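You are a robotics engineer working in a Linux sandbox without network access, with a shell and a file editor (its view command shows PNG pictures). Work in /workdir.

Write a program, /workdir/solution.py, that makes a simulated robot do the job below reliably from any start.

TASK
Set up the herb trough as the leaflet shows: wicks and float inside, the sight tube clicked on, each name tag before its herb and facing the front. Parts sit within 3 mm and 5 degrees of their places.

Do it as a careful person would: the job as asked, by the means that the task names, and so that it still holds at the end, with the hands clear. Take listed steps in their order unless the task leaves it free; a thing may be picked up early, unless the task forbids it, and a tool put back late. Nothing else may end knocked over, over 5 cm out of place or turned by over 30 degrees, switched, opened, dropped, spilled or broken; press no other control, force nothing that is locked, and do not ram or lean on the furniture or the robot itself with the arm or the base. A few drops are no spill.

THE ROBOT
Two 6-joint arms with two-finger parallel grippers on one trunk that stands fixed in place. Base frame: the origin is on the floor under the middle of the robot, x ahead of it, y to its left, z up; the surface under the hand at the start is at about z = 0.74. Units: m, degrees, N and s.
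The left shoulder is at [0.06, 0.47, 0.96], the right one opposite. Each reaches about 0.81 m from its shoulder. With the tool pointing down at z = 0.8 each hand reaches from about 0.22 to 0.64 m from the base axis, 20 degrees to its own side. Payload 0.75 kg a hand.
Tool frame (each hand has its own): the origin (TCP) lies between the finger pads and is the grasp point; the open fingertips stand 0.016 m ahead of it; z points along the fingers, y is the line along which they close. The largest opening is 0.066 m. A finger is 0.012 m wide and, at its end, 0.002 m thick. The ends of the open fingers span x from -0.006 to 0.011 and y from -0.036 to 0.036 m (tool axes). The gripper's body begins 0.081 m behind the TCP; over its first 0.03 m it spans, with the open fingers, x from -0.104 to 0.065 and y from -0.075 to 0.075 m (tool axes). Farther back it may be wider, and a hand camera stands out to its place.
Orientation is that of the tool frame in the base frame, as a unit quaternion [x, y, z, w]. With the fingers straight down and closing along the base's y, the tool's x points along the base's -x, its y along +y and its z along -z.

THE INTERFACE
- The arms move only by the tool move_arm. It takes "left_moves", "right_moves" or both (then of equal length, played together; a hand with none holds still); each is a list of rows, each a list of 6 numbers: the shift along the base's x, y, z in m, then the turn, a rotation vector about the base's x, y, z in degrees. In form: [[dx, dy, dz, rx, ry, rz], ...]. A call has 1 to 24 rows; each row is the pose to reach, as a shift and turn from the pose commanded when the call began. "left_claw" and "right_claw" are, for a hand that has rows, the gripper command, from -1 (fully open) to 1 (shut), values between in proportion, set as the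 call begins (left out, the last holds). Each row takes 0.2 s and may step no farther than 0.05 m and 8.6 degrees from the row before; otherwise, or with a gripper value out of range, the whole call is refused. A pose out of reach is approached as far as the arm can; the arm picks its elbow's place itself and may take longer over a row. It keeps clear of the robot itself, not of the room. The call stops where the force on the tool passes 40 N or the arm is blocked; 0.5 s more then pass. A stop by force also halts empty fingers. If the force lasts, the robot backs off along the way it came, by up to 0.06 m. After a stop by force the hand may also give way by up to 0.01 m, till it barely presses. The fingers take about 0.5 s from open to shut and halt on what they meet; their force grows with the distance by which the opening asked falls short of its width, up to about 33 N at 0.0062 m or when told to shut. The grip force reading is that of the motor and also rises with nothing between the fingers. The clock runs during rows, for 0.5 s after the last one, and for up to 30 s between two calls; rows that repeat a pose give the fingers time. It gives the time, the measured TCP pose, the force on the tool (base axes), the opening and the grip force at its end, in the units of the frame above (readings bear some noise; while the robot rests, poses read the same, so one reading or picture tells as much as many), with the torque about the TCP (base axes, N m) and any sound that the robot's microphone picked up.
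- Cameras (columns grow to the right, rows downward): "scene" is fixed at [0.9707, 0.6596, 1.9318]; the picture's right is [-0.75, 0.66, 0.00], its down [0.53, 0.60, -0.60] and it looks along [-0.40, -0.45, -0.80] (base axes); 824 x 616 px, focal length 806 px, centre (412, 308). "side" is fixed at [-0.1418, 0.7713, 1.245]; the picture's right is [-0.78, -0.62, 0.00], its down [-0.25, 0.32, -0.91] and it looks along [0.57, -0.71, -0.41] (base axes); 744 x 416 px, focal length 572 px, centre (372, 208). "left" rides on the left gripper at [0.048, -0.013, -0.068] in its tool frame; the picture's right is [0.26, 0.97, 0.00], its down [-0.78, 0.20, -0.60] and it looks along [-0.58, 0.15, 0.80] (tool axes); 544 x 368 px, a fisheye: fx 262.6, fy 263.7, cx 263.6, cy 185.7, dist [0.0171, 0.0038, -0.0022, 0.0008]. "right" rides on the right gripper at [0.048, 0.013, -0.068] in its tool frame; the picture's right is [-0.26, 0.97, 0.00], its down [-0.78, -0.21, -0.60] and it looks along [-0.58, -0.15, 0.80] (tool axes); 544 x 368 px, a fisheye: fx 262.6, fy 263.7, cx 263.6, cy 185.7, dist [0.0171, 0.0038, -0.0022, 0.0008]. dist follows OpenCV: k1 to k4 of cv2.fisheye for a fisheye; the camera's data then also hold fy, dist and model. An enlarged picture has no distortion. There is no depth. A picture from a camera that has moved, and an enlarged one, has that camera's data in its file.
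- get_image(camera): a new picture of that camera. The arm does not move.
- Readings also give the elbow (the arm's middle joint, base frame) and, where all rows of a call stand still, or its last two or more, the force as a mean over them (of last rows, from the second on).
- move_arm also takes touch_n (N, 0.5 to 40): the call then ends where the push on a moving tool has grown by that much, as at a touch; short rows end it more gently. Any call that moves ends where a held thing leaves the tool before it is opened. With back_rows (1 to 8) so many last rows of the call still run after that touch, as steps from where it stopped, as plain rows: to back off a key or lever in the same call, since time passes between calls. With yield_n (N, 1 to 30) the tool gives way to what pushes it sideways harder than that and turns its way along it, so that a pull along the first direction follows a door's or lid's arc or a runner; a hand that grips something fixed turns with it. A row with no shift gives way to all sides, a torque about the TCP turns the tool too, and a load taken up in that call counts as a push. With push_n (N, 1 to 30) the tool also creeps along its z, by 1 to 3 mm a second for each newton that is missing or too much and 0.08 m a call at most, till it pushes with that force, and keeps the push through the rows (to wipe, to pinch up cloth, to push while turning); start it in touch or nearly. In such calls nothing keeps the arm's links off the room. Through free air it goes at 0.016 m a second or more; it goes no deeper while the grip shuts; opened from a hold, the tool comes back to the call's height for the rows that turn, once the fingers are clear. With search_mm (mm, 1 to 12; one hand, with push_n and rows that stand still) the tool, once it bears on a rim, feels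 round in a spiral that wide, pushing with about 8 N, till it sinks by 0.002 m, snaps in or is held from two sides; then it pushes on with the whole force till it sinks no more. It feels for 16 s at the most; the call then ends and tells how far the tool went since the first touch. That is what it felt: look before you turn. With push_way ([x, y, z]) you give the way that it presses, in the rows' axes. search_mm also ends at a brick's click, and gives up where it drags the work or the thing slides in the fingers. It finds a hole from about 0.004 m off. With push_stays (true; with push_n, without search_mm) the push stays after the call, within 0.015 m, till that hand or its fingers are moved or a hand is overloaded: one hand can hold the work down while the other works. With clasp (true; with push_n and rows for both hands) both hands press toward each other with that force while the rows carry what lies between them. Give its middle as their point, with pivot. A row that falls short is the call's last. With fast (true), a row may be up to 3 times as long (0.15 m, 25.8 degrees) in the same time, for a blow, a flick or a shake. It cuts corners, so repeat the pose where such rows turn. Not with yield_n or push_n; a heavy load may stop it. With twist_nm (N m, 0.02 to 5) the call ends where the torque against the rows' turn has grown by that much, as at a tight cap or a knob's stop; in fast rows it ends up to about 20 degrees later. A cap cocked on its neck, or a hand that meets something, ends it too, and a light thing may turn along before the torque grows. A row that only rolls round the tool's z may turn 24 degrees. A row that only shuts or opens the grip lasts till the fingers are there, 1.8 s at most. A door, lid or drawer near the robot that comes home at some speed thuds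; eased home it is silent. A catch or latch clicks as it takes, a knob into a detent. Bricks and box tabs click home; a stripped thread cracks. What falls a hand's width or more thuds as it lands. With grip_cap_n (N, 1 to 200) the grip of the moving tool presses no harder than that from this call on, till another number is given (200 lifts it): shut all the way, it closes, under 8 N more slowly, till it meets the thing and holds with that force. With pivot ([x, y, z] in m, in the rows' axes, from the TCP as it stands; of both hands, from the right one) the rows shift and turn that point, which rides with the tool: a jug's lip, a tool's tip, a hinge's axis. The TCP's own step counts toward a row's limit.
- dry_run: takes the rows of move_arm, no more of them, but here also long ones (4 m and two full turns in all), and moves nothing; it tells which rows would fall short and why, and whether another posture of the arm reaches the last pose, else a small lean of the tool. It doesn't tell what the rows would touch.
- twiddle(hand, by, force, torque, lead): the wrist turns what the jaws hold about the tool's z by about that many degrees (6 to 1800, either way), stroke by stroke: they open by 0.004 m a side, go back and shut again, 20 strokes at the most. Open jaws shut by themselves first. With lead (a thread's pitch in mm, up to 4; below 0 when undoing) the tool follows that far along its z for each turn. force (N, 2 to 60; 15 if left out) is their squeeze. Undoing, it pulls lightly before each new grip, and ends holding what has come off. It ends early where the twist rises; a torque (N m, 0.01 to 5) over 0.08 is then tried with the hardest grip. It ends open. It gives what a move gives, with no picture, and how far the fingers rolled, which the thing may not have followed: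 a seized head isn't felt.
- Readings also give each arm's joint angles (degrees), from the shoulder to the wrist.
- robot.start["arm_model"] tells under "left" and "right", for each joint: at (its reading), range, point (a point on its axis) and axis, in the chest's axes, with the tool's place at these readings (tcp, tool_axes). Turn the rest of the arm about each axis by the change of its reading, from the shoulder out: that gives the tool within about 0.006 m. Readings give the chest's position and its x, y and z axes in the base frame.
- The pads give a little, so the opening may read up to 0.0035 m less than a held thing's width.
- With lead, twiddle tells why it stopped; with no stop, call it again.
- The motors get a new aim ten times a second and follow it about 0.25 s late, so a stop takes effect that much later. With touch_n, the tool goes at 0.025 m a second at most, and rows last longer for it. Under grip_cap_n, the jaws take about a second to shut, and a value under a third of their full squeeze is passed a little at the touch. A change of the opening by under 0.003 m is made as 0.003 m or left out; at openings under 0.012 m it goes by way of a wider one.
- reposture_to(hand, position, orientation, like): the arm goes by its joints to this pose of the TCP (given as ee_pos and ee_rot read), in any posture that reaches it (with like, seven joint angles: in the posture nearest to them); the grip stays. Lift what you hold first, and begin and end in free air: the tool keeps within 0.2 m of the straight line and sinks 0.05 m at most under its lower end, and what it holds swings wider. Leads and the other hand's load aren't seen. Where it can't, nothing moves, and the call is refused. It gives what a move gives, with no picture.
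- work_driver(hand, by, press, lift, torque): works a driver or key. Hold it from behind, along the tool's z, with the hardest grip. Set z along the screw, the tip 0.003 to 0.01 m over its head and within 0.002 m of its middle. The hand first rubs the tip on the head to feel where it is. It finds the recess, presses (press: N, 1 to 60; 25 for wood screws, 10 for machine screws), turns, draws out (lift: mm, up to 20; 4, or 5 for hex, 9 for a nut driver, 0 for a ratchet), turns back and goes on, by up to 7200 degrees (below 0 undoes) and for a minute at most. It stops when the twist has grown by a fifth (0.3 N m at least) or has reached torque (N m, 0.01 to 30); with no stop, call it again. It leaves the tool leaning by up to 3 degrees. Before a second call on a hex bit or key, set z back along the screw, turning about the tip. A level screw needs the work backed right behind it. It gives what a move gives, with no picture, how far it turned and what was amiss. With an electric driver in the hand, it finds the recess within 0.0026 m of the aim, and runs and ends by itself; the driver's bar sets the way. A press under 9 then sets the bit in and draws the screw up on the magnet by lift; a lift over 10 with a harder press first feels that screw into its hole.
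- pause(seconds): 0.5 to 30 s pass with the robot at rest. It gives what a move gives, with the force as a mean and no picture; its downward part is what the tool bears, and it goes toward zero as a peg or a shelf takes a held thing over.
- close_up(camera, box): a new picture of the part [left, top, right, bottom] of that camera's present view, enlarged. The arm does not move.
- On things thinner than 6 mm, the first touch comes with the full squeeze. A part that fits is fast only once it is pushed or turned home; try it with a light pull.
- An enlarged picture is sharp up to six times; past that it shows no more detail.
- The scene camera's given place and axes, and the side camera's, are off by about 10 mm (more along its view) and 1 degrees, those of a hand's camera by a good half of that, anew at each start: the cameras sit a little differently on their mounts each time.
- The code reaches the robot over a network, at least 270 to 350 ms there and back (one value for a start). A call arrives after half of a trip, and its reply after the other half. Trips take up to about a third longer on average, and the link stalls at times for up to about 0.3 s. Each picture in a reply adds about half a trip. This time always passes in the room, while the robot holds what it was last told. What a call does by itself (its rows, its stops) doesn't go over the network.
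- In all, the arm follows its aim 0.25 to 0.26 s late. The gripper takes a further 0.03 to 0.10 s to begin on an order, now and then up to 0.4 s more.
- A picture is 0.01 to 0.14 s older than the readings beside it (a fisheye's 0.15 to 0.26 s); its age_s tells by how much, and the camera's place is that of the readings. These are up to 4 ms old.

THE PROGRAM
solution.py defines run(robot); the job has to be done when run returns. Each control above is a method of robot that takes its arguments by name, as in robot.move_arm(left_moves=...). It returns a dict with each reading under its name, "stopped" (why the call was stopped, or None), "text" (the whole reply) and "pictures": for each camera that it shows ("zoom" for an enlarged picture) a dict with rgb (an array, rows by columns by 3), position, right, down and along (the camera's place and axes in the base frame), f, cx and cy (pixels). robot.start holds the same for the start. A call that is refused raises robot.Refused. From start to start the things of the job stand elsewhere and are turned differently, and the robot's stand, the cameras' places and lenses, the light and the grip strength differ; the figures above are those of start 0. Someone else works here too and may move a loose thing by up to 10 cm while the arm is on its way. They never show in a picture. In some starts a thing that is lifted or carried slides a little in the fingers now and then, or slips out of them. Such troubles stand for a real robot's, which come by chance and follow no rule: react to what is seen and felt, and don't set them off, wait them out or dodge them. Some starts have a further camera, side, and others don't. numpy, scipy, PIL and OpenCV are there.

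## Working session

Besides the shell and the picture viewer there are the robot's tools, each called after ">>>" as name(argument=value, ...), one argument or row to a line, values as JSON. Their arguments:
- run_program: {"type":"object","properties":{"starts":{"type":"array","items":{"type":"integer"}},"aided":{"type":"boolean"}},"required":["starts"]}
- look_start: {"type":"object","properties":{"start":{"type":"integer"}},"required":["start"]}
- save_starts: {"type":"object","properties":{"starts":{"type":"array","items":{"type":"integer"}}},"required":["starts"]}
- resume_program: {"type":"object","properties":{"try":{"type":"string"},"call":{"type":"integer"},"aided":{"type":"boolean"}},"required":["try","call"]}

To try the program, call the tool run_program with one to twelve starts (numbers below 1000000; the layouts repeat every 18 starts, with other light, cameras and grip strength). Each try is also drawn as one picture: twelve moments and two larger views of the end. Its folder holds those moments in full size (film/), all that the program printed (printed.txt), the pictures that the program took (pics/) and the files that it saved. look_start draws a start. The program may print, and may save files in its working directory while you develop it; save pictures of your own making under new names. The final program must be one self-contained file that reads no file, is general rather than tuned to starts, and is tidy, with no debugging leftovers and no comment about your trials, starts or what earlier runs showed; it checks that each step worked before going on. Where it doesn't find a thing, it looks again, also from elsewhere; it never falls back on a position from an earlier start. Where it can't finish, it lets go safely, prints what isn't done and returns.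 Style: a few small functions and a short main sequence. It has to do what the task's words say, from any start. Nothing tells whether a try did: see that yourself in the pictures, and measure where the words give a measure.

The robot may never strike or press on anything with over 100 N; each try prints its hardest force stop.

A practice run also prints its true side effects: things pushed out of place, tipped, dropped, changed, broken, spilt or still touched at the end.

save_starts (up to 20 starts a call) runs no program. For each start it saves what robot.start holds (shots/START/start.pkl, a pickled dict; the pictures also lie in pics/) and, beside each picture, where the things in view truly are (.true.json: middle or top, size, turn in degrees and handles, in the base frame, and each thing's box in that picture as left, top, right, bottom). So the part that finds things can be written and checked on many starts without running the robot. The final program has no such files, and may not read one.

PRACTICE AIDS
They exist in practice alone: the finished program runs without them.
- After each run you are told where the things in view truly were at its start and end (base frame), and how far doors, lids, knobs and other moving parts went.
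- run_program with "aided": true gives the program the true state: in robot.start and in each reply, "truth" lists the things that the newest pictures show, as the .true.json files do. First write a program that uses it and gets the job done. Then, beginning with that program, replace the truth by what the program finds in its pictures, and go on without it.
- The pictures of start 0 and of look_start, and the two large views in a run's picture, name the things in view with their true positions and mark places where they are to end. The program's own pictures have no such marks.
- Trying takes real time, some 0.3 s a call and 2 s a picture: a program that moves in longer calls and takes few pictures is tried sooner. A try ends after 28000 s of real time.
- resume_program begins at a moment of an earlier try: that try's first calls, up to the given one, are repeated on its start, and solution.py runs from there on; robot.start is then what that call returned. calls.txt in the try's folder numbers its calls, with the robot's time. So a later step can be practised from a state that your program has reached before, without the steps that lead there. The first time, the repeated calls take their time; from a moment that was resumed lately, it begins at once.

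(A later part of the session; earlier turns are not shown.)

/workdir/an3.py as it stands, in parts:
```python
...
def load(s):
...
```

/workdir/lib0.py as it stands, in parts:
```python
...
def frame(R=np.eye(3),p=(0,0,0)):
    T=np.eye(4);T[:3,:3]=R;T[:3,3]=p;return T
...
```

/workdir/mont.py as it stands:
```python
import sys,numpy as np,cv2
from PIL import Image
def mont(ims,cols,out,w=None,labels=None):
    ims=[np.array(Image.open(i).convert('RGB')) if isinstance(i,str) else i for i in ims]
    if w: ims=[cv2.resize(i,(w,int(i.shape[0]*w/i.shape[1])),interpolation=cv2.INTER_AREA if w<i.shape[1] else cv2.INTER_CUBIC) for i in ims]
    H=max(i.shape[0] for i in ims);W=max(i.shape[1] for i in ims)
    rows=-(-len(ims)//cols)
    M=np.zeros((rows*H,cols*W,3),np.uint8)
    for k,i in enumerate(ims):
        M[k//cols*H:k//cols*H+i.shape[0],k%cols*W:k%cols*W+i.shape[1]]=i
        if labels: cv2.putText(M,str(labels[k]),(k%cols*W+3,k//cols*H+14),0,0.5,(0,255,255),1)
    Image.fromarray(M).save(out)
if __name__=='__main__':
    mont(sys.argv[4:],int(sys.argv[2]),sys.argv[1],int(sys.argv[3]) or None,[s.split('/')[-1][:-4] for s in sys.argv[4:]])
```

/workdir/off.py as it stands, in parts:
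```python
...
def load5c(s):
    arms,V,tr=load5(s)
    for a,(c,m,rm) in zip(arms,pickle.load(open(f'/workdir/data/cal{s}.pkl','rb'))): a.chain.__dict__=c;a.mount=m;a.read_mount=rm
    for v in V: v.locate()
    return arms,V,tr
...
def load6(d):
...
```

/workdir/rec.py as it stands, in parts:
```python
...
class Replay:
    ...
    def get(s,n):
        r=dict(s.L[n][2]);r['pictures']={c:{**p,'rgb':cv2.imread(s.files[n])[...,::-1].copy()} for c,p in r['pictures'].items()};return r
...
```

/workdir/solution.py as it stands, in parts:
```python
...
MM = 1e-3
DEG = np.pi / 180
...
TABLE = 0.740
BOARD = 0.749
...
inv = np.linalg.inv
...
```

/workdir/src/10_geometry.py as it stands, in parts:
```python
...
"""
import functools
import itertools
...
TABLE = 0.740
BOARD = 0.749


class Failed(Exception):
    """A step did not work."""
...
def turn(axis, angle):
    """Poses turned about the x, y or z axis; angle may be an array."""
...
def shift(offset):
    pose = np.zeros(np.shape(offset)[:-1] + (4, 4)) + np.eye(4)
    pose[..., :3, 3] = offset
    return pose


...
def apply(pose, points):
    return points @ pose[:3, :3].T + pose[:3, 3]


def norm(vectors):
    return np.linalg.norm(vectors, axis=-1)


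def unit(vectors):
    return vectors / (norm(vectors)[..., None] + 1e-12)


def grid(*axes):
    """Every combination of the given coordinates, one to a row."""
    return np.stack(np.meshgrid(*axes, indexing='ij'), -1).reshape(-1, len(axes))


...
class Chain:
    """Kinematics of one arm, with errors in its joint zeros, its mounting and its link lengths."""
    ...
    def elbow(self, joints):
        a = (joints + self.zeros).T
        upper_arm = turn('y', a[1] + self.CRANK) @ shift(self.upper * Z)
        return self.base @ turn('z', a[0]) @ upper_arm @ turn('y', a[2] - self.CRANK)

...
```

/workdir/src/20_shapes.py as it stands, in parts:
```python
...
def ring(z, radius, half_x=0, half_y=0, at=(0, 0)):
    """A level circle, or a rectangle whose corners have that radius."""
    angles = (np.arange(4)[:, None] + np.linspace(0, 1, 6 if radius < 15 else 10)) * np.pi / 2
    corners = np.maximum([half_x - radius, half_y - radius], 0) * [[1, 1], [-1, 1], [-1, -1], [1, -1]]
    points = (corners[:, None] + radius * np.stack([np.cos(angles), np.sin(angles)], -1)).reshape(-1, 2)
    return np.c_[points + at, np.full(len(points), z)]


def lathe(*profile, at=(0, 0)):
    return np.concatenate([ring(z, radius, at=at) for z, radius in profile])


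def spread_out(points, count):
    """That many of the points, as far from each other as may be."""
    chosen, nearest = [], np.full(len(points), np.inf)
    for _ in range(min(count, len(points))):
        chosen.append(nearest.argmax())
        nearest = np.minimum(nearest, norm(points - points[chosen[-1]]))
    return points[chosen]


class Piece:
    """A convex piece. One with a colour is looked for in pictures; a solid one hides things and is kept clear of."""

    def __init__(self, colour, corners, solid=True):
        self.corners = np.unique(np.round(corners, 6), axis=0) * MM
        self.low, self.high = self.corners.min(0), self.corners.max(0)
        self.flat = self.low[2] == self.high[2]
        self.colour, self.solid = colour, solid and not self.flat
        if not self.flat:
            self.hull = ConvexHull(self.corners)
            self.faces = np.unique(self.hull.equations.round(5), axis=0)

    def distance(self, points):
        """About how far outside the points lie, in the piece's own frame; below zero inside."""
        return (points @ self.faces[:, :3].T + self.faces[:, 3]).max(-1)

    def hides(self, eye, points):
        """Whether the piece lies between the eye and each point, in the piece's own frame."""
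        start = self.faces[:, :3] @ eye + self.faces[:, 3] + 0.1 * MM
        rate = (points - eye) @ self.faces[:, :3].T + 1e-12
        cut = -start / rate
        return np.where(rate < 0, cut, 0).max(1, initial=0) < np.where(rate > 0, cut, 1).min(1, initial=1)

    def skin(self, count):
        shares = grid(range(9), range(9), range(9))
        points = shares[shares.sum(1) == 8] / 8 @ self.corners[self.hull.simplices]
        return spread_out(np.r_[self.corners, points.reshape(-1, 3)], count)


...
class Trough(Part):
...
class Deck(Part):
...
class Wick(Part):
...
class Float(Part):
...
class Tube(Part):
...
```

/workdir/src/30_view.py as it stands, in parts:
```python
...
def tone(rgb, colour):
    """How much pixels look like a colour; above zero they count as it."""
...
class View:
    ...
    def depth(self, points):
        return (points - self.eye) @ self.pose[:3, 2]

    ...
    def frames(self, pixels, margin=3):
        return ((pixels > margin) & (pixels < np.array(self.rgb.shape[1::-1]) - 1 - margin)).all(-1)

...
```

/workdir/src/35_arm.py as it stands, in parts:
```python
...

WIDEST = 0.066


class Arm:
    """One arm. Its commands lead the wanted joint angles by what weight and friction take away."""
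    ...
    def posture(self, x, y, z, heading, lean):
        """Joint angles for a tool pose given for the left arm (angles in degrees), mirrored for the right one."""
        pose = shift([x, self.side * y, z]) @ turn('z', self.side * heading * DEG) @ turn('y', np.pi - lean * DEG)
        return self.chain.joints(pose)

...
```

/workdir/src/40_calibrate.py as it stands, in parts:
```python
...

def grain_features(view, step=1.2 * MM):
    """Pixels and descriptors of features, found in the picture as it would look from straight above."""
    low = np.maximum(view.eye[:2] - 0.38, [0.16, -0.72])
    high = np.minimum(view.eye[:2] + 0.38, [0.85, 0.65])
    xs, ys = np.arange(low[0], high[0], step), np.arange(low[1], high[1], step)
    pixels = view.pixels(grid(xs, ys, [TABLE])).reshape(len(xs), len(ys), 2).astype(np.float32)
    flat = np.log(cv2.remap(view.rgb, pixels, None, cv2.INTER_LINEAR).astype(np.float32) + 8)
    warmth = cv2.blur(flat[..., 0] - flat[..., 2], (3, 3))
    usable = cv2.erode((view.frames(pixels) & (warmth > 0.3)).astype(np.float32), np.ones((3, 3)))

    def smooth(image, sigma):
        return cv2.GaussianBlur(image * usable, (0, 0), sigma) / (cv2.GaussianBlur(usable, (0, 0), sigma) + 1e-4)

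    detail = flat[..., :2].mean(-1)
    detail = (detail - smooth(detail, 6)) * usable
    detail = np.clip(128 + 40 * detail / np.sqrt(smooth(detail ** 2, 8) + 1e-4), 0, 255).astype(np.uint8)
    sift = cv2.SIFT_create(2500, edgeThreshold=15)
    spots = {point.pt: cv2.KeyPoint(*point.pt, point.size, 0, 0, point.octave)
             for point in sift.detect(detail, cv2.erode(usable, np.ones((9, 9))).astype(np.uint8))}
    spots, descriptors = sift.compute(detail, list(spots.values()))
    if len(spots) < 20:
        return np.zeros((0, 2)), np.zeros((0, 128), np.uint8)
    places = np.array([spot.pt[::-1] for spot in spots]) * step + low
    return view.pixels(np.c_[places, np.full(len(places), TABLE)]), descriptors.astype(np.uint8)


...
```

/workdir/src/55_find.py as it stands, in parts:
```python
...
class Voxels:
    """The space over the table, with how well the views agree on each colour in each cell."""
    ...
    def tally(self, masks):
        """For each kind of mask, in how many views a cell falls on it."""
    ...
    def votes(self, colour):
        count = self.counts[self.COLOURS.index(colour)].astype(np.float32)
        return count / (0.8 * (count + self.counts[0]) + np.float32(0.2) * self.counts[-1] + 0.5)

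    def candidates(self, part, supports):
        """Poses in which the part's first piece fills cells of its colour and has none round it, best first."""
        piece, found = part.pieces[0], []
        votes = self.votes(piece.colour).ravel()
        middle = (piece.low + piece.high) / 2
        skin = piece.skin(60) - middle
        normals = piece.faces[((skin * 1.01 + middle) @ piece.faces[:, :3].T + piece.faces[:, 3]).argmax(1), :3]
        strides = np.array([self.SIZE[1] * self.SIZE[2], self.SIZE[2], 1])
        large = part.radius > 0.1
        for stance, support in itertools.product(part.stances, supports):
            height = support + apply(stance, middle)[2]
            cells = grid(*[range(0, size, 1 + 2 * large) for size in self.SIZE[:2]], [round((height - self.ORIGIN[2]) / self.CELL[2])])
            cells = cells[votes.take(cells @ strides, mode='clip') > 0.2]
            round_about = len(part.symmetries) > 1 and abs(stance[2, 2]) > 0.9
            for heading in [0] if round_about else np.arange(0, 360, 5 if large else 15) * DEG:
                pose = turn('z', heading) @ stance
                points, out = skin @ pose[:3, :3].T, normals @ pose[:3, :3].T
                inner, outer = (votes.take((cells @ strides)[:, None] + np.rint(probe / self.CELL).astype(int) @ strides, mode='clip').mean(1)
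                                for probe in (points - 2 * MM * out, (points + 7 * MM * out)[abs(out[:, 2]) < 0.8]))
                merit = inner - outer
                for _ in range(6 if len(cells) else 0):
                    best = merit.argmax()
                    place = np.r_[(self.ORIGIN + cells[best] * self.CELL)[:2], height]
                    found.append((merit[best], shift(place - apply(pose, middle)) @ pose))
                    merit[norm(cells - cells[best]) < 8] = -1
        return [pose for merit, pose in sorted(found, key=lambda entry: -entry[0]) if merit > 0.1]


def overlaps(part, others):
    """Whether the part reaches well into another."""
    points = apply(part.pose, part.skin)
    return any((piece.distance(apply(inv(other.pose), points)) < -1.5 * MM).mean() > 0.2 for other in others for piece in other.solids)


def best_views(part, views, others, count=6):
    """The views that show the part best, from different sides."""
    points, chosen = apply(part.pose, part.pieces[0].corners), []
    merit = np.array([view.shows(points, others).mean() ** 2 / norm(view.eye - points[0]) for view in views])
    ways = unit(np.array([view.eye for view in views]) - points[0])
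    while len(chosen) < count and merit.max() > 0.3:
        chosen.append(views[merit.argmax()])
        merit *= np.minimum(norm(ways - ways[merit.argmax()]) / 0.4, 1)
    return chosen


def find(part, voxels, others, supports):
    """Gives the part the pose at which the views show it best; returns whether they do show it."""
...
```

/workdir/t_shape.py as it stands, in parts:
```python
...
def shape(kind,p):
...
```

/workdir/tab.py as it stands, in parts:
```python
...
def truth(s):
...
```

```bash
cd /workdir && cat > t_votes.py <<'E'
from off import *
from tab import truth
s=int(sys.argv[1]);arms,V,_=load6(f'runs/006_start{s}');tr=truth(s);vox=Voxels(V);ims=[];lab=[]
for spec in sys.argv[2:]:
    c,l=spec.split(':');m=vox.votes(c)[:,:,int(l)];im=cv2.cvtColor(np.clip(m*255,0,255).astype(np.uint8),cv2.COLOR_GRAY2RGB)
    for t in tr:
        p=(np.array(t['centre'])-vox.ORIGIN)/vox.CELL;cv2.circle(im,(int(p[1]),int(p[0])),1,(255,0,0),-1)
    ims.append(im[::-1,::-1].copy());lab.append(spec)
mont(ims,2,'v/a.png',600,lab)
mont([v.rgb for v in V[14:]],5,'v/b.png',270,list(range(14,28)))
print([(t['name'],t['centre'],t['yaw'],t.get('tilt')) for t in tr if 'pot' in t['name'] or 'trough' in t['name']])
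E
python3 t_votes.py 5 clay:6 clay:11 white:4 yellow:4 blue:4 grey:3
```

```text
[('herb trough', [0.54, -0.004, 0.777], -87.0, 0), ('trough deck', [0.483, 0.358, 0.768], 1.0, 0), ('basil pot', [0.696, -0.068, 0.769], -18.0, 90), ('chives pot', [0.385, -0.098, 0.797], -85.0, 0), ('sage pot', [0.661, -0.568, 0.769], -173.0, 90), ('trough deck board', [0.483, 0.303, 0.752], -89.0, 0), ('herb pot board', [0.51, -0.322, 0.752], -86.0, 0)]
```

View /workdir/v/a.png

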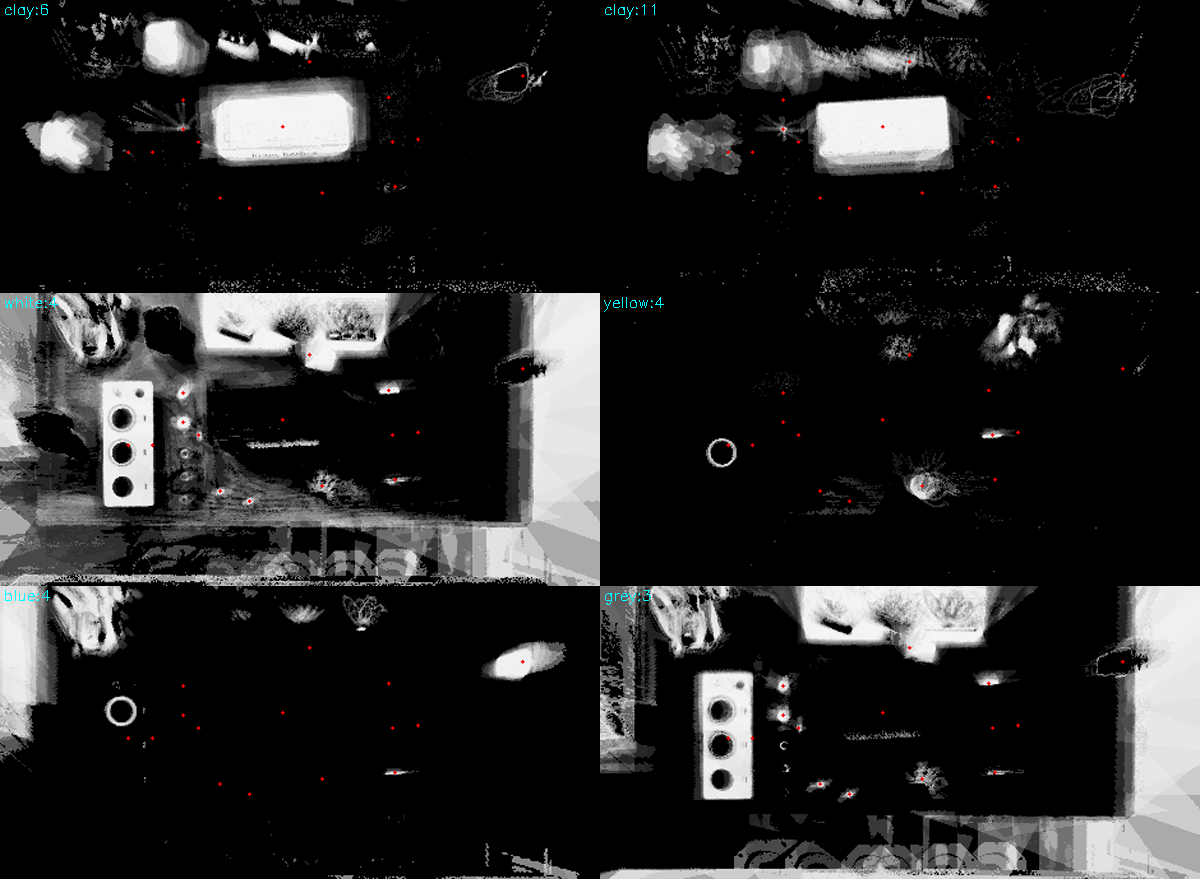

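View /workdir/v/b.png

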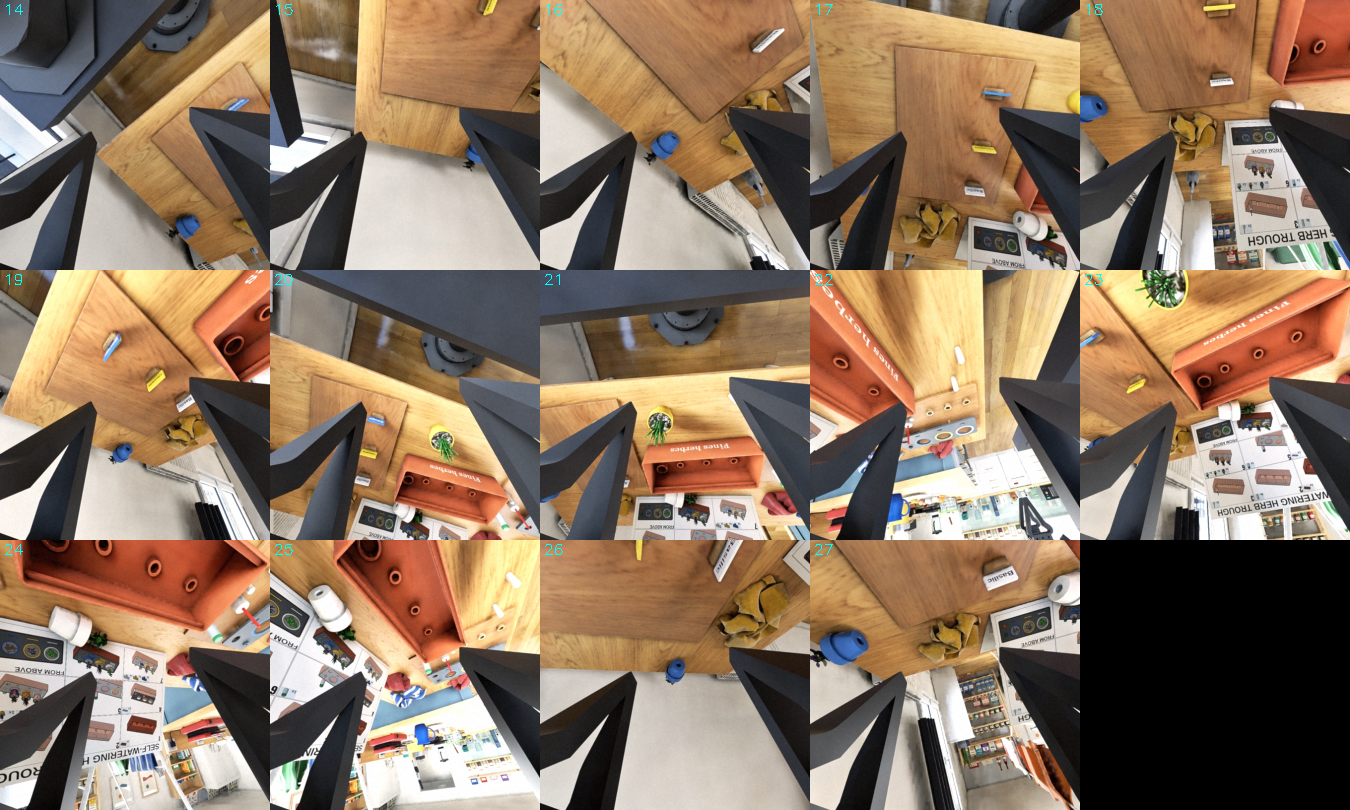

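```bash
cd /workdir && python3 - <<'E'
s=open('src/55_find.py').read()
a=s.index('    def candidates');b=s.index('def best_views')
s=s[:a]+'''    def candidates(self, part, supports):
        """Poses in which the part fills cells of its colour and has none round it, best first."""
        colour, found = part.pieces[0].colour, []
        body = Piece(None, np.concatenate([piece.corners for piece in part.pieces if piece.colour == colour]) / MM)
        votes = self.votes(colour).ravel()
        middle, size = (body.low + body.high) / 2, norm(body.high - body.low)
        skin = body.skin(len(body.corners) + 300)[-100:] - middle
        normals = body.faces[((skin + middle) @ body.faces[:, :3].T + body.faces[:, 3]).argmax(1), :3]
        strides = np.array([self.SIZE[1] * self.SIZE[2], self.SIZE[2], 1])
        for stance, support in itertools.product(part.stances, supports):
            height = support + apply(stance, middle)[2]
            level = round((height - self.ORIGIN[2]) / self.CELL[2])
            cells = grid(*[range(0, count, 1 + (size > 0.06)) for count in self.SIZE[:2]], [level])
            cells = cells[votes.take(cells @ strides, mode='clip') > (0.1 if size < 0.2 else 0)]
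            round_about = len(part.symmetries) > 1 and abs(stance[2, 2]) > 0.9
            for heading in [0] if round_about else np.arange(0, 360, 5 if size > 0.2 else 15) * DEG:
                pose = turn('z', heading) @ stance
                points, out = skin @ pose[:3, :3].T, normals @ pose[:3, :3].T
                margins = np.linspace(4 * MM, 8 * MM + 0.06 * size, len(points))[:, None]
                inner, outer = (votes.take((cells @ strides)[:, None] + np.rint(probe / self.CELL).astype(int) @ strides, mode='clip').mean(1)
                                for probe in (points - MM * out, (points + margins * out)[abs(out[:, 2]) < 0.8]))
                merit = inner - outer
                for _ in range(6 if len(cells) else 0):
                    best = merit.argmax()
                    place = np.r_[(self.ORIGIN + cells[best] * self.CELL)[:2], height]
                    found.append((merit[best], shift(place - apply(pose, middle)) @ pose))
                    merit[norm(cells - cells[best]) < 8] = -1
        return [pose for merit, pose in sorted(found, key=lambda entry: -entry[0]) if merit > 0.1]


def overlaps(part, others):
    """Whether the part reaches well into another."""
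    points = apply(part.pose, (part.skin + part.middle) / 2)
    return any((piece.distance(apply(inv(other.pose), points)) < 0).mean() > 0.3 for other in others for piece in other.solids)


'''+s[b:]
open('src/55_find.py','w').write(s)
E
cat > t_find.py <<'E'
import off
from off import *
from tab import truth
def mine(p,tr): return [t for t in tr if p.name.split()[0] in t['name'] and p.name.split()[-1] in t['name'] and 'board' not in t['name'] and not(p.name=='trough' and 'deck' in t['name'])]
def gauge(A,B):
    a,b=A.mean(0),B.mean(0);R=Rotation.align_vectors(B-b,A-a)[0].as_matrix();G=shift(b-R@a);G[:3,:3]=R;return G
if __name__=='__main__':
  for s in sys.argv[1:]:
    d=s if '/' in s else f'runs/006_start{s}';s=int(d.split('start')[-1])
    arms,V,_=load6(d) if os.path.exists(d) else load5c(s);tr=truth(s%18);V=[v for v in V if v.focal<400]
    t=time.time();vox=Voxels(V)
    parts=[Trough(),Deck(),*map(Pot,HERBS),*map(Tag,HERBS),Float(),Tube(),Wick(),Wick(),Wick()];known=[];out=[];A=[];B=[]
    for p in parts:
        near=lambda:min((t['centre'] for t in mine(p,tr)),key=lambda c:norm(apply(p.pose,p.middle)-c))
        log=[];off.DEBUG=lambda p,sh,n:log.append('%d'%(sh*100)+'*'*int(norm(apply(p.pose,p.middle)-near())<.02))
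        if find(p,vox,known,[TABLE,BOARD+.001]+[.757]*(p.name=='deck')):
            known.append(p);c=apply(p.pose,p.middle);bad=norm(c-near())>.02
            if not bad: A.append(c);B.append(near())
            out.append('%s%s[%s]'%(p.name[:2]+p.name[-2:],'!!!'*int(bad),','.join(log)))
        else: out.append('%s MISSING[%s]'%(p.name,','.join(log)))
    A,B=np.array(A),np.array(B);G=gauge(A,B)
    print(s,'t %.0f'%(time.time()-t),'raw %.0f res %.1f'%(norm(A-B).max()/MM,norm(apply(G,A)-B).max()/MM),' '.join(out))
    pickle.dump([p.pose for p in parts],open(f'data/found{s}.pkl','wb'))
E
cat > par.sh <<'E'
#!/bin/bash
# par.sh script args... : runs the script on each arg, two at a time
s=$1; shift; printf '%s\n' "$@" | xargs -P2 -n1 timeout 500 python3 $s 2>&1
E
chmod +x par.sh; ./par.sh t_find.py 3 4 5 7
```

```text
4 t 13 raw 11 res 1.5 trgh[46*,91*,18*] deck[37*,96*,13] baot[31,90*,34] chot[39,87*,30] saot[96*,22,30] baag[98*,98*,31] chag[95*,95*,44] saag[91*,42,92*] flat[33,92*,0] sibe[91*,29,22] wick[96*,90*,94*] wick[90*,94*,48*] wick[90*,47,39]
3 t 14 raw 4 res 1.3 trgh[90*,37*,27*] deck[35*,97*,17] baot[36,18,85*] chot[93*,33,34] saot[96*,38,10] baag[98*,38,98*] chag[97*,97*,44] saag[32,36,3,95*] flat[96*,41,35] sibe[88*,25,17] wick[92*,92*,51] wick[92*,51,53] wick[51,53,93*]
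5 t 18 raw 6 res 1.4 trgh[50*,91*,32] deck[35*,97*,21*] basil pot MISSING[30,44,31,21,41,23,30,21,20,16] chot[93*,33,30] saot[4,11,96*] baag[97*,97*,20] chag[97*,98*,40] saag[3,3,7,3,39,28,11,0,93*] flat[95*,17,29] sibe[89*,37,36] wick[91*,89*,95*] wick[91*,89*,11] wick[89*,11,16]
7 t 14 raw 14 res 1.8 trgh[40*,91*,24] deck[40*,98*,9] baot[32,84*,31] chot[46,86*,34*] saot[94*,30,30] baag[98*,98*,46] chag[97*,97*,32] saag[94*,93*,24] flat[92*,34,30] sibe[93*,34,0] wick[96*,95*,79*] wick[95*,79*,35] wick[79*,35,81]
```

```bash
cd /workdir && python3 - <<'E'
s=open('src/40_calibrate.py').read()
a=s.index('def grain_features');b=s.index('    sift = cv2')
s=s[:a]+'''def grain(view, xs, ys, height):
    """The fine pattern of the wood at some height as it would look from straight above, and where there is wood."""
    pixels = view.pixels(grid(xs, ys, [height])).reshape(len(xs), len(ys), 2).astype(np.float32)
    flat = np.log(cv2.remap(view.rgb, pixels, None, cv2.INTER_LINEAR).astype(np.float32) + 8)
    warmth = cv2.blur(flat[..., 0] - flat[..., 2], (3, 3))
    usable = cv2.erode((view.frames(pixels) & (warmth > 0.3)).astype(np.float32), np.ones((3, 3)))

    def smooth(image, sigma):
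        return cv2.GaussianBlur(image * usable, (0, 0), sigma) / (cv2.GaussianBlur(usable, (0, 0), sigma) + 1e-4)

    detail = flat[..., :2].mean(-1)
    detail = (detail - smooth(detail, 6)) * usable
    return detail / np.sqrt(smooth(detail ** 2, 8) + 1e-4), usable


def grain_features(view, step=1.2 * MM):
    """Pixels and descriptors of features in the grain."""
    low = np.maximum(view.eye[:2] - 0.38, [0.16, -0.72])
    high = np.minimum(view.eye[:2] + 0.38, [0.85, 0.65])
    detail, usable = grain(view, np.arange(low[0], high[0], step), np.arange(low[1], high[1], step), TABLE)
    detail = np.clip(128 + 40 * detail, 0, 255).astype(np.uint8)
'''+s[b:]
open('src/40_calibrate.py','w').write(s)
E
cat >> off.py <<'E'
def all_parts(): return [Trough(),Deck(),*map(Pot,HERBS),*map(Tag,HERBS),Float(),Tube(),Wick(),Wick(),Wick()]
def found(s):
    P=all_parts()
    for p,T in zip(P,pickle.load(open(f'/workdir/data/found{s}.pkl','rb'))): p.pose=T
    return P
E
cat > t_flat.py <<'E'
from off import *
ims=[]
for s in map(int,sys.argv[1:]):
    arms,V,_=load6(f'runs/006_start{s}');vox=Voxels(V);parts=[p for p in found(s) if p.pose is not None];t=time.time()
    xs,ys=(vox.ORIGIN[k]+np.arange(2*vox.SIZE[k])*vox.CELL[k]/2 for k in(0,1));A=[]
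    for h in(TABLE,BOARD):
        S=Q=N=0
        for v in V:
            d,u=grain(v,xs,ys,h);d=np.clip(d,-2,2);S=S+d;Q=Q+d*d;N=N+u
        A.append((cv2.blur(S*S-Q,(11,11))/cv2.blur(Q*(N-1)+2,(11,11)))[::2,::2])
    print(time.time()-t)
    masks={}
    for view in V:
        covered=np.zeros(view.rgb.shape[:2],np.uint8)
        for part in parts:
            for piece in part.pieces:
                points=apply(part.pose,piece.corners)
                points=points[view.depth(points)>.02]
                if len(points): cv2.fillConvexPoly(covered,cv2.convexHull(view.pixels(points).astype(np.int32)),1)
        free=cv2.dilate(covered,np.ones((7,7)))==0;wood=tone(view.rgb,'wood')>0;masks[view]=[free&wood,free&~wood]
    wood,other=vox.tally(masks);H=np.cumprod(other>3*wood+1,2).sum(2)
    ims+=[np.clip(np.stack([A[0],A[1],0*A[0]],-1)*400,0,255).astype(np.uint8)[::-1,::-1].copy(),cv2.applyColorMap((H*11).astype(np.uint8),cv2.COLORMAP_TURBO)[::-1,::-1,::-1].copy()]
mont(ims,2,'v/a.png',600)
E
python3 t_flat.py 3 5 7
```

```text
2.182586908340454
2.2695305347442627
2.284940242767334
```

View /workdir/v/a.png

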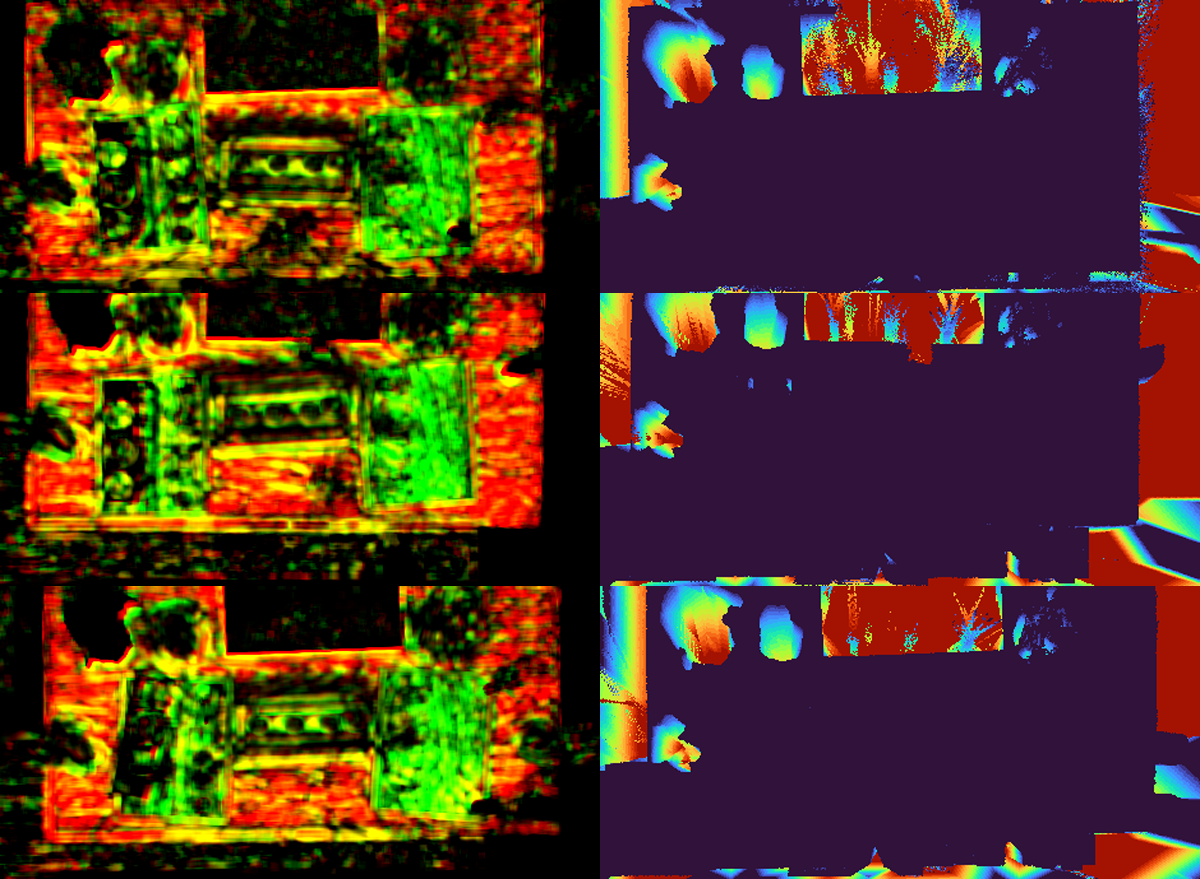

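```bash
cd /workdir && python3 - <<'E'
s=open('src/20_shapes.py').read()
a=s.index('    def skin(self, count)')
s=s[:a]+'''    def skin(self, spacing):
        """Points all over the surface, no farther than that from each other."""
        parts = min(30, 2 + int(norm(self.high - self.low) / spacing))
        shares = grid(*[range(parts + 1)] * 3)
        points = shares[shares.sum(1) == parts] / parts @ self.corners[self.hull.simplices]
        return spread_out(points.reshape(-1, 3), spacing)


def finger_sections(gap, levels):
    """Corners of the cross-sections of both fingers, in the tool's frame."""
    table = np.array([(-80, -24, 22, 8, 27), (-53, -32, 32, 7, 27), (-35, -25, 26, 5, 25), (16, -4, 8, 0, 2)])
    bounds = np.array([np.interp(levels, table[:, 0], column) for column in table.T]).T
    finger = np.concatenate([grid(np.linspace(*row[1:3], 4), row[3:5], row[:1]) for row in bounds]) * MM + gap / 2 * Y
    return np.array([finger, finger * [1, -1, 1]])


@functools.cache
def hand_body(side):
    """Points on the rail, camera, motor, bracket and wrist of a hand, in the tool's frame."""
    blocks = [grid([-24, 14], [-75, 75], [-103, -76]), grid([40, 67], [-16 - 13 * side, 16 - 13 * side], [-96, -68]),
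              grid([-62, 45], [-22, 22], [-132, -100]),
              [(x, y, z) for x, z in ((-63, -114), (-105, -94), (-116, -118), (-75, -138)) for y in (-27, 27)],
              grid([-38, 38], [-30, 30], [-230, -132])]
    return spread_out(np.concatenate([Piece(None, corners).skin(10 * MM) for corners in blocks]), 14 * MM)


def hand_points(side, gap):
    return np.r_[finger_sections(gap, np.linspace(-72, 16, 12)).reshape(-1, 3), hand_body(side)]


POT_PLACES = [(-100, 14), (-20, 14), (60, 14)]
TAG_PLACES = [(-100, -40), (-20, -40), (60, -40)]
GAUGE_PLACE = (118, 23)
HERBS = {'basil': 'white', 'chives': 'yellow', 'sage': 'blue'}
SPINS = turn('z', np.arange(0, 360, 10) * DEG)
PAD = np.array([2, 0, 10]) * MM  # the middle of the fingertips, in the tool's frame

Grip = collections.namedtuple('Grip', 'tool width opening cost')


def grips(point, width, leans, spins=(0,), cost=0.0):
    """Ways to pinch a part at a point, with the tool leaning by so many degrees from the part's upright."""
    return [Grip(shift(np.multiply(point, MM)) @ turn('z', spin * DEG) @ turn('y', np.pi - lean * DEG) @ shift(-PAD),
                 width * MM, min((width + 12) * MM, WIDEST), cost) for lean in leans for spin in spins]


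def lying(radius):
    return shift(radius * MM * Z) @ turn('y', np.pi / 2)


class Part:
    """A thing of the job. Its origin is the middle of its foot."""
    stances = [np.eye(4)]  # the ways it may rest on a level surface
    symmetries = np.eye(4)[None]
    LEANS = range(-60, 61, 5)
    ACROSS = (-120, -105, -90, -75, 75, 90, 105, 120)

    def __init__(self, name, pieces):
        self.name, self.pieces, self.pose = name, pieces, None
        self.solids = [piece for piece in pieces if piece.solid]
        self.skin = np.concatenate([piece.skin(4 * MM + 0.04 * norm(piece.high - piece.low)) for piece in self.solids])
        self.middle = (self.skin.min(0) + self.skin.max(0)) / 2
        self.radius = norm(self.skin - self.middle).max()


class Trough(Part):
    def __init__(self):
        pieces = [Piece('clay', np.r_[ring(0, 7, 149.6, 61.3), ring(74.3, 7, 149.7, 61.7)], solid=False)]
        for side in (1, -1):
            pieces += [Piece(None, grid([-146, 146], [side * 57, side * 61], [1, 74])),
                       Piece(None, grid([-146, 146], [side * 51, side * 57], [62, 68])),
                       Piece(None, grid([side * 145, side * 149], [-57, 57], [1, 74]))]
        for at in POT_PLACES:
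            pieces += [Piece('light', ring(16, 10.5, at=at)), Piece('dark', ring(15.5, 6.6, at=at))]
        pieces += [Piece('light', ring(16.5, 17.3, at=GAUGE_PLACE)), Piece('dark', ring(16, 13.7, at=GAUGE_PLACE))]
        super().__init__('trough', pieces)


class Deck(Part):
    grips = [*grips((20, 14, 13), 28, Part.LEANS, (90, 270)), *grips((-60, 14, 13), 28, Part.LEANS, (90, 270), 0.7),
             *grips((-20, -34.5, 17), 45, Part.LEANS, (0, 180), 1.5)]

    def __init__(self):
        pieces = [Piece('grey', np.r_[ring(8, 7, 144.8, 57), ring(15, 7, 144.8, 57)]),
                  Piece(None, lathe((0, 7.5), (22.8, 7.5), at=GAUGE_PLACE)), Piece('any', ring(15.1, 11, at=(118, -28)))]
        for colour, hole, slot in zip(HERBS.values(), POT_PLACES, TAG_PLACES):
            pieces += [Piece(colour, ring(15.1, 33.7, at=hole)), Piece('dark', ring(15.1, 0, 7.4, 2.2, at=slot))]
        super().__init__('deck', pieces)


class Wick(Part):
    stances = [np.eye(4), lying(6)]
    symmetries = np.r_[SPINS, SPINS @ shift(41 * MM * Z) @ turn('y', np.pi)]
    grips = [*grips((0, 0, 31), 12, Part.LEANS), *grips((-1.5, 0, 22), 12, [90], cost=0.2),
             *grips((-4, 0, 32), 12, range(35, 70, 5), cost=0.3), *grips((4, 0, 32), 12, range(-65, -30, 5), cost=0.3)]

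    def __init__(self):
        super().__init__('wick', [Piece('white', lathe((0, 4.5), (1.5, 6), (39.5, 6), (41, 4.5)))])


class Float(Part):
    stances = [np.eye(4), lying(13)]
    symmetries = SPINS
    grips = [*grips((0, 0, 76), 4.5, Part.LEANS), *grips((0, 0, 19), 26, [*Part.LEANS, *Part.ACROSS], cost=0.5)]

    def __init__(self):
        super().__init__('float', [Piece('white', lathe((0, 11.5), (1.5, 13), (28.5, 13))),
                                   Piece('red', lathe((28.5, 2.3), (87, 2.3), (88.3, 1)))])


class Tube(Part):
    stances = [np.eye(4), lying(11)]
    symmetries = SPINS
    grips = grips((0, 0, 34), 22, [*Part.LEANS, *Part.ACROSS])

    def __init__(self):
        super().__init__('sight tube', [Piece('green', lathe((42, 11), (47.2, 11), (50, 8.2))),
                                        Piece('glass', lathe((0, 11), (42, 11)))])


class Pot(Part):
    stances = [np.eye(4), lying(29)]
    symmetries = SPINS
    grips = grips((0, 0, 48), 58, [*Part.LEANS, *Part.ACROSS])

    def __init__(self, herb):
        super().__init__(f'{herb} pot', [Piece(HERBS[herb], lathe((36, 29.2), (56, 29.2))),
                                         Piece(HERBS[herb], lathe((0, 20), (23, 24.7), (36, 25.2))),
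                                         Piece(None, lathe((56, 12), (78, 24), (108, 24), (114, 16)))])


class Tag(Part):
    stances = [np.eye(4), *(shift(2 * MM * Z) @ turn('x', np.array([np.pi, -np.pi]) / 2))]
    grips = [*grips((0, 0, 27), 4, Part.LEANS, (0, 180)), *grips((0, 0, 27), 44, Part.LEANS, (90, 270), 2)]

    def __init__(self, herb):
        super().__init__(f'{herb} tag', [Piece(HERBS[herb], grid([-22, 22], [-2, 2], [13, 37])),
                                         Piece(None, grid([-7, 7], [-2, 2], [0, 13]))])
'''
a=s.index('def spread_out');b=s.index('class Piece')
s=s[:a]+'''def spread_out(points, spacing):
    """A few of the points, such that none of the rest is farther than that from them."""
    chosen, nearest = [], 1 + norm(points - points.mean(0))
    while nearest.max() > spacing:
        chosen.append(nearest.argmax())
        nearest = np.minimum(nearest, norm(points - points[chosen[-1]]))
    return points[chosen]


'''+s[b:]
open('src/20_shapes.py','w').write(s)
s=open('src/10_geometry.py').read()
s=s.replace('import functools','import collections\nimport functools').replace('BOARD = 0.749\n','BOARD = 0.749\nWIDEST = 0.066\n')
open('src/10_geometry.py','w').write(s)
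s=open('src/35_arm.py').read()
s=s.replace('WIDEST = 0.066\n\n\n','')
open('src/35_arm.py','w').write(s)
s=open('src/55_find.py').read()
s=s.replace('body.skin(len(body.corners) + 300)[-100:]','body.skin(size / 12)')
open('src/55_find.py','w').write(s)
E
cat > src/60_clutter.py <<'E'


# ---------------------------------------------------------------- what else is on the table

class Clutter:
    """Everything that is neither wood nor a part of the job, and where the table is bare."""
    CELL = 6 * MM

    def __init__(self, voxels, parts):
        wood, other = voxels.tally({view: self.masks(view, parts) for view in voxels.views})
        filled = np.cumprod(other >= 3 * wood, 2).sum(2) * (other[..., 0] > 1)
        filled = ndimage.grey_closing(ndimage.median_filter(filled, 3)[::2, ::2], 9)
        filled[filled == Voxels.SIZE[2]] = 60
        xs, ys = (Voxels.ORIGIN[k] + np.arange(2 * Voxels.SIZE[k]) * self.CELL / 4 for k in (0, 1))
        for row, x in enumerate(xs[::4]):  # what faces the robot is low or, like the leaflet, leans back
            filled[row] = np.minimum(filled[row], filled[row - 1] + 3) * (x > 0.2)
        self.distances = (ndimage.distance_transform_edt(np.arange(70) >= filled[..., None]) - 0.5) * self.CELL
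        table, board = (self.agreement(voxels.views, xs, ys, height)[::4, ::4] for height in (TABLE, BOARD))
        bare = ndimage.distance_transform_edt((table > board) & (table > 0.1)) * self.CELL > 0.03
        self.bare_spots = grid(xs[::4], ys[::4], [TABLE])[bare.ravel()]

    @staticmethod
    def masks(view, parts):
        covered = np.zeros(view.rgb.shape[:2], np.uint8)
        for points in (apply(part.pose, piece.corners) for part in parts for piece in part.pieces):
            if view.depth(points).max() > 0.02:
                pixels = view.pixels(points[view.depth(points) > 0.02])
                cv2.fillConvexPoly(covered, cv2.convexHull(pixels.astype(np.int32)), 1)
        free, wood = cv2.dilate(covered, np.ones((7, 7))) == 0, tone(view.rgb, 'wood') > 0
        return free & wood, free & ~wood

    @staticmethod
    def agreement(views, xs, ys, height):
        """How alike the grain is in all views, if it lies at that height."""
        total = squares = count = 0
        for view in views:
            detail, usable = np.clip(grain(view, xs, ys, height), -2, 2)
            total, squares, count = total + detail, squares + detail ** 2, count + usable
        likeness = cv2.blur(total ** 2 - squares, (11, 11)) / cv2.blur(squares * (count - 1) + 2, (11, 11))
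        return cv2.GaussianBlur(likeness, (0, 0), 8)

    def distance(self, points):
        return ndimage.map_coordinates(self.distances, (points - Voxels.ORIGIN).T / self.CELL, order=1, mode='nearest')


def clearance(points, parts, clutter, enough=0.03):
    """How far each point is from the nearest part or clutter."""
    flat = points.reshape(-1, 3)
    distances = np.minimum(clutter.distance(flat), enough)
    for part in parts:
        near = np.flatnonzero(norm(flat - apply(part.pose, part.middle)) < part.radius + enough)
        local = apply(inv(part.pose), flat[near])
        for piece in part.solids if len(near) else []:
            close = ((local > piece.low - enough) & (local < piece.high + enough)).all(1)
            distances[near[close]] = np.minimum(distances[near[close]], piece.distance(local[close]))
    return distances.reshape(points.shape[:-1])
E
cat > src/65_plan.py <<'E'


# ---------------------------------------------------------------- planning

def carried(tools, points):
    """Where points of the tool's frame are for each of several tool poses."""
    return points @ tools[..., :3, :3].swapaxes(-1, -2) + tools[..., None, :3, 3]


def posture_cost(arm, tools, lift):
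    """How awkward each tool pose is to reach and to rise from; infinite where the arm cannot."""
    costs = np.full(tools.shape[:-2], np.inf)
    likely = (tools[..., 2, 2] < -0.45) & (norm(tools[..., :3, 3] - Chain.HAND * tools[..., :3, 2] - arm.shoulder) < 0.61)
    tools = tools[likely]
    cost = 0.8 * (1 + tools[:, 2, 2])
    for height in (0, lift):
        joints = arm.chain.joints(shift(height * Z) @ tools)
        spare = np.minimum(joints - Chain.LIMITS[0], Chain.LIMITS[1] - joints).min(1)
        folded = joints[:, 4] + 25 * DEG * np.maximum(BRACKET_SIDE * np.cos(joints[:, 5]), 0) > 125 * DEG
        cost += np.where((spare < 0) | folded, np.inf, 0.2 * np.maximum(1 - spare / (12 * DEG), 0) ** 2)
    costs[likely] = cost
    return costs


def crowding_cost(arm, tools, lift, opening, floor, parts, clutter):
    """How near the open hand comes to other things at each tool pose and on the way up; infinite where it is too near."""
    hand = hand_points(arm.side, opening)
    wanted = np.clip((16 * MM - hand[:, 2]) / 8, MM, 10 * MM)
    points = carried(tools, hand)[:, None] + np.linspace(0, lift, 3)[:, None, None] * Z
    share = (np.minimum(clearance(points, parts, clutter, 0.02), points[..., 2] - floor) / wanted).min((1, 2))
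    return np.where(share < 0.45, np.inf, 0.5 * np.maximum(1.8 - share, 0) ** 2)


def plan_moves(part, places, arms, others, clutter):
    """The cheapest way to bring the part from the first place to the last, setting it down at others if need be.

    Returns its cost and, for each move, the arm, the grip, the next place and the part's symmetry at both ends.
    """
    holds = [(arm, grip) for arm in arms for grip in part.grips
             if all(piece.distance(apply(grip.tool, hand_body(arm.side))).min() > 4 * MM for piece in part.solids)]
    turned = np.array([part.symmetries @ grip.tool for _, grip in holds])
    costs = np.zeros((len(places), *turned.shape[:2])) + np.array([0.5 + grip.cost / 2 for _, grip in holds])[:, None]
    for (k, place), arm in itertools.product(enumerate(places), arms):
        own = np.array([holder is arm for holder, _ in holds])
        costs[k, own] += posture_cost(arm, place.pose @ turned[own], place.lift)
    least, checked = costs.min(2), set()
    while True:
        total, chain = cheapest_chain(least)
        unchecked = {(k, h) for start, h, end in chain for k in (start, end)} - checked
        if not unchecked:
            return total, [(*holds[h], places[end], *part.symmetries[costs[[start, end], h].argmin(1)]) for start, h, end in chain]
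        for k, h in unchecked:
            (arm, grip), place, open_ = holds[h], places[k], np.isfinite(costs[k, h])
            floor = apply(place.pose, part.skin)[:, 2].min()
            costs[k, h, open_] += crowding_cost(arm, place.pose @ turned[h, open_], place.lift, grip.opening, floor, others, clutter)
            least[k, h] = costs[k, h].min()
        checked |= unchecked


def cheapest_chain(costs):
    """Given the cost of each hold (columns) at each place (rows), the best chain of (place, hold, next place)."""
    totals, chains = np.r_[0, np.full(len(costs) - 1, np.inf)], [[]] * len(costs)
    for _ in range(4):
        taking = totals[:, None] + costs
        leaving = taking.min(0) + costs
        starts, holds, new = taking.argmin(0), leaving.argmin(1), leaving.min(1)
        chains = [chains[starts[h]] + [(starts[h], h, k)] if new[k] < totals[k] else chains[k] for k, h in enumerate(holds)]
        totals = np.minimum(totals, new)
    return totals[-1], chains[-1]


def plan_path(arm, start, end, points, parts, clutter):
    """Joint angles that lead the given points of the tool's frame to the end, no higher than it takes to stay clear."""

    def raised(joints, height, inward):
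        tool = arm.chain.tool(joints)
        way = Z + inward * unit((arm.shoulder - tool[:3, 3]) * [1, 1, 0])
        return np.clip(arm.chain.joints(shift(height * way) @ tool), *Chain.LIMITS) if height else joints

    heights = sorted(itertools.product((0, 0.04, 0.08, 0.13, 0.2), repeat=2), key=sum)
    best, best_merit = None, -np.inf
    for detour, (first, second), inward in itertools.product(([], [arm.posture(*REST)]), heights, (0.2, 0.8)):
        path = [start, raised(start, first, inward), *detour, raised(end, second, inward), end]
        steps = np.concatenate([np.linspace(a, b, 2 + int(abs((b - a) * [1, 1, 1, 0.5, 0.5, 0.3]).max() / 0.05))
                                for a, b in zip(path, path[1:])])
        swept = carried(arm.chain.tool(steps), points)
        free = np.minimum(clearance(swept, parts, clutter), swept[..., 2] - BOARD - 0.008)
        wanted = np.minimum(0.03, np.minimum(*[free[k] + 0.1 * norm(swept - swept[k]) for k in (0, -1)]))
        merit = ((free - wanted) / np.maximum(wanted, 4 * MM)).min()
        if merit > best_merit + 0.05:
            best, best_merit = path[1:], merit
        if merit > -0.25:
            break
    if best_merit < -0.9:
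        raise Failed(f'no free way was found for the {arm.name} arm')
    return best


class Place:
    """Where a part can rest: a pose on the table, or one within a host part, entered from so far above."""

    def __init__(self, offset, host=None, depth=0.0, lift=0.03):
        self.offset, self.host, self.depth, self.lift = offset, host, depth, lift

    @property
    def pose(self):
        return self.host.pose @ self.offset if self.host else self.offset


def resting_places(part, others, clutter):
    """Free places on the table where the part may be set down, to be taken in another way or by the other hand."""
    stances = [np.eye(4)] + [spin @ part.stances[-1] for spin in SPINS[::3] if abs(part.pose[2, 2]) < 0.7]
    places = []
    for stance in stances:
        poses = shift(clutter.bare_spots - apply(stance, part.middle) * [1, 1, 0]) @ stance
        free = clearance(carried(poses, part.skin[::3]), others, clutter).min(1) > 0.025
        spots = poses[free & (poses[:, 0, 3] > 0.24) & (poses[:, 0, 3] < 0.7), :3, 3]
        for region, spacing in ((abs(spots[:, 1]) < 0.2, 0.025), (abs(spots[:, 1]) >= 0.2, 0.06)):
            if region.any():
                chosen = spread_out(spots[region], spacing if stance is stances[0] else 2.5 * spacing)
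                places += [Place(shift(spot - stance[:3, 3]) @ stance) for spot in chosen]
    return places


REST = (0.28, 0.40, 1.02, 0, 0)
BRACKET_SIDE = 1
E
cat > /tmp/q.py <<'E'
import sys;sys.path.insert(0,'/workdir')
from off import *
c=Chain(np.array([.06,.47,.96]))
print(len(hand_body(1)),len(hand_points(1,.02)),[len(p.skin) for p in all_parts()])
for j5 in (90,100,110,119):
  o=[]
  for j6 in (0,30,60,90,120,150,180):
    q=np.array([0,0,90,0,j5,j6])*DEG;P=hand_body(1);P=P[P[:,2]>-.131];L=apply(inv(c.elbow(q))@c.tool(q),P);L=L[L[:,2]<.3];o.append(norm(L[:,:2]).min()/MM)
  print(j5,np.round(o))
E
python3 /tmp/q.py
```

```text
192 384 [283, 130, 305, 305, 305, 44, 44, 44, 67, 81, 28, 28, 28]
90 [84. 85. 81. 78. 75. 75. 71.]
100 [75. 77. 79. 74. 69. 67. 55.]
110 [64. 67. 71. 67. 60. 50. 36.]
119 [52. 56. 59. 54. 50. 35. 19.]
```

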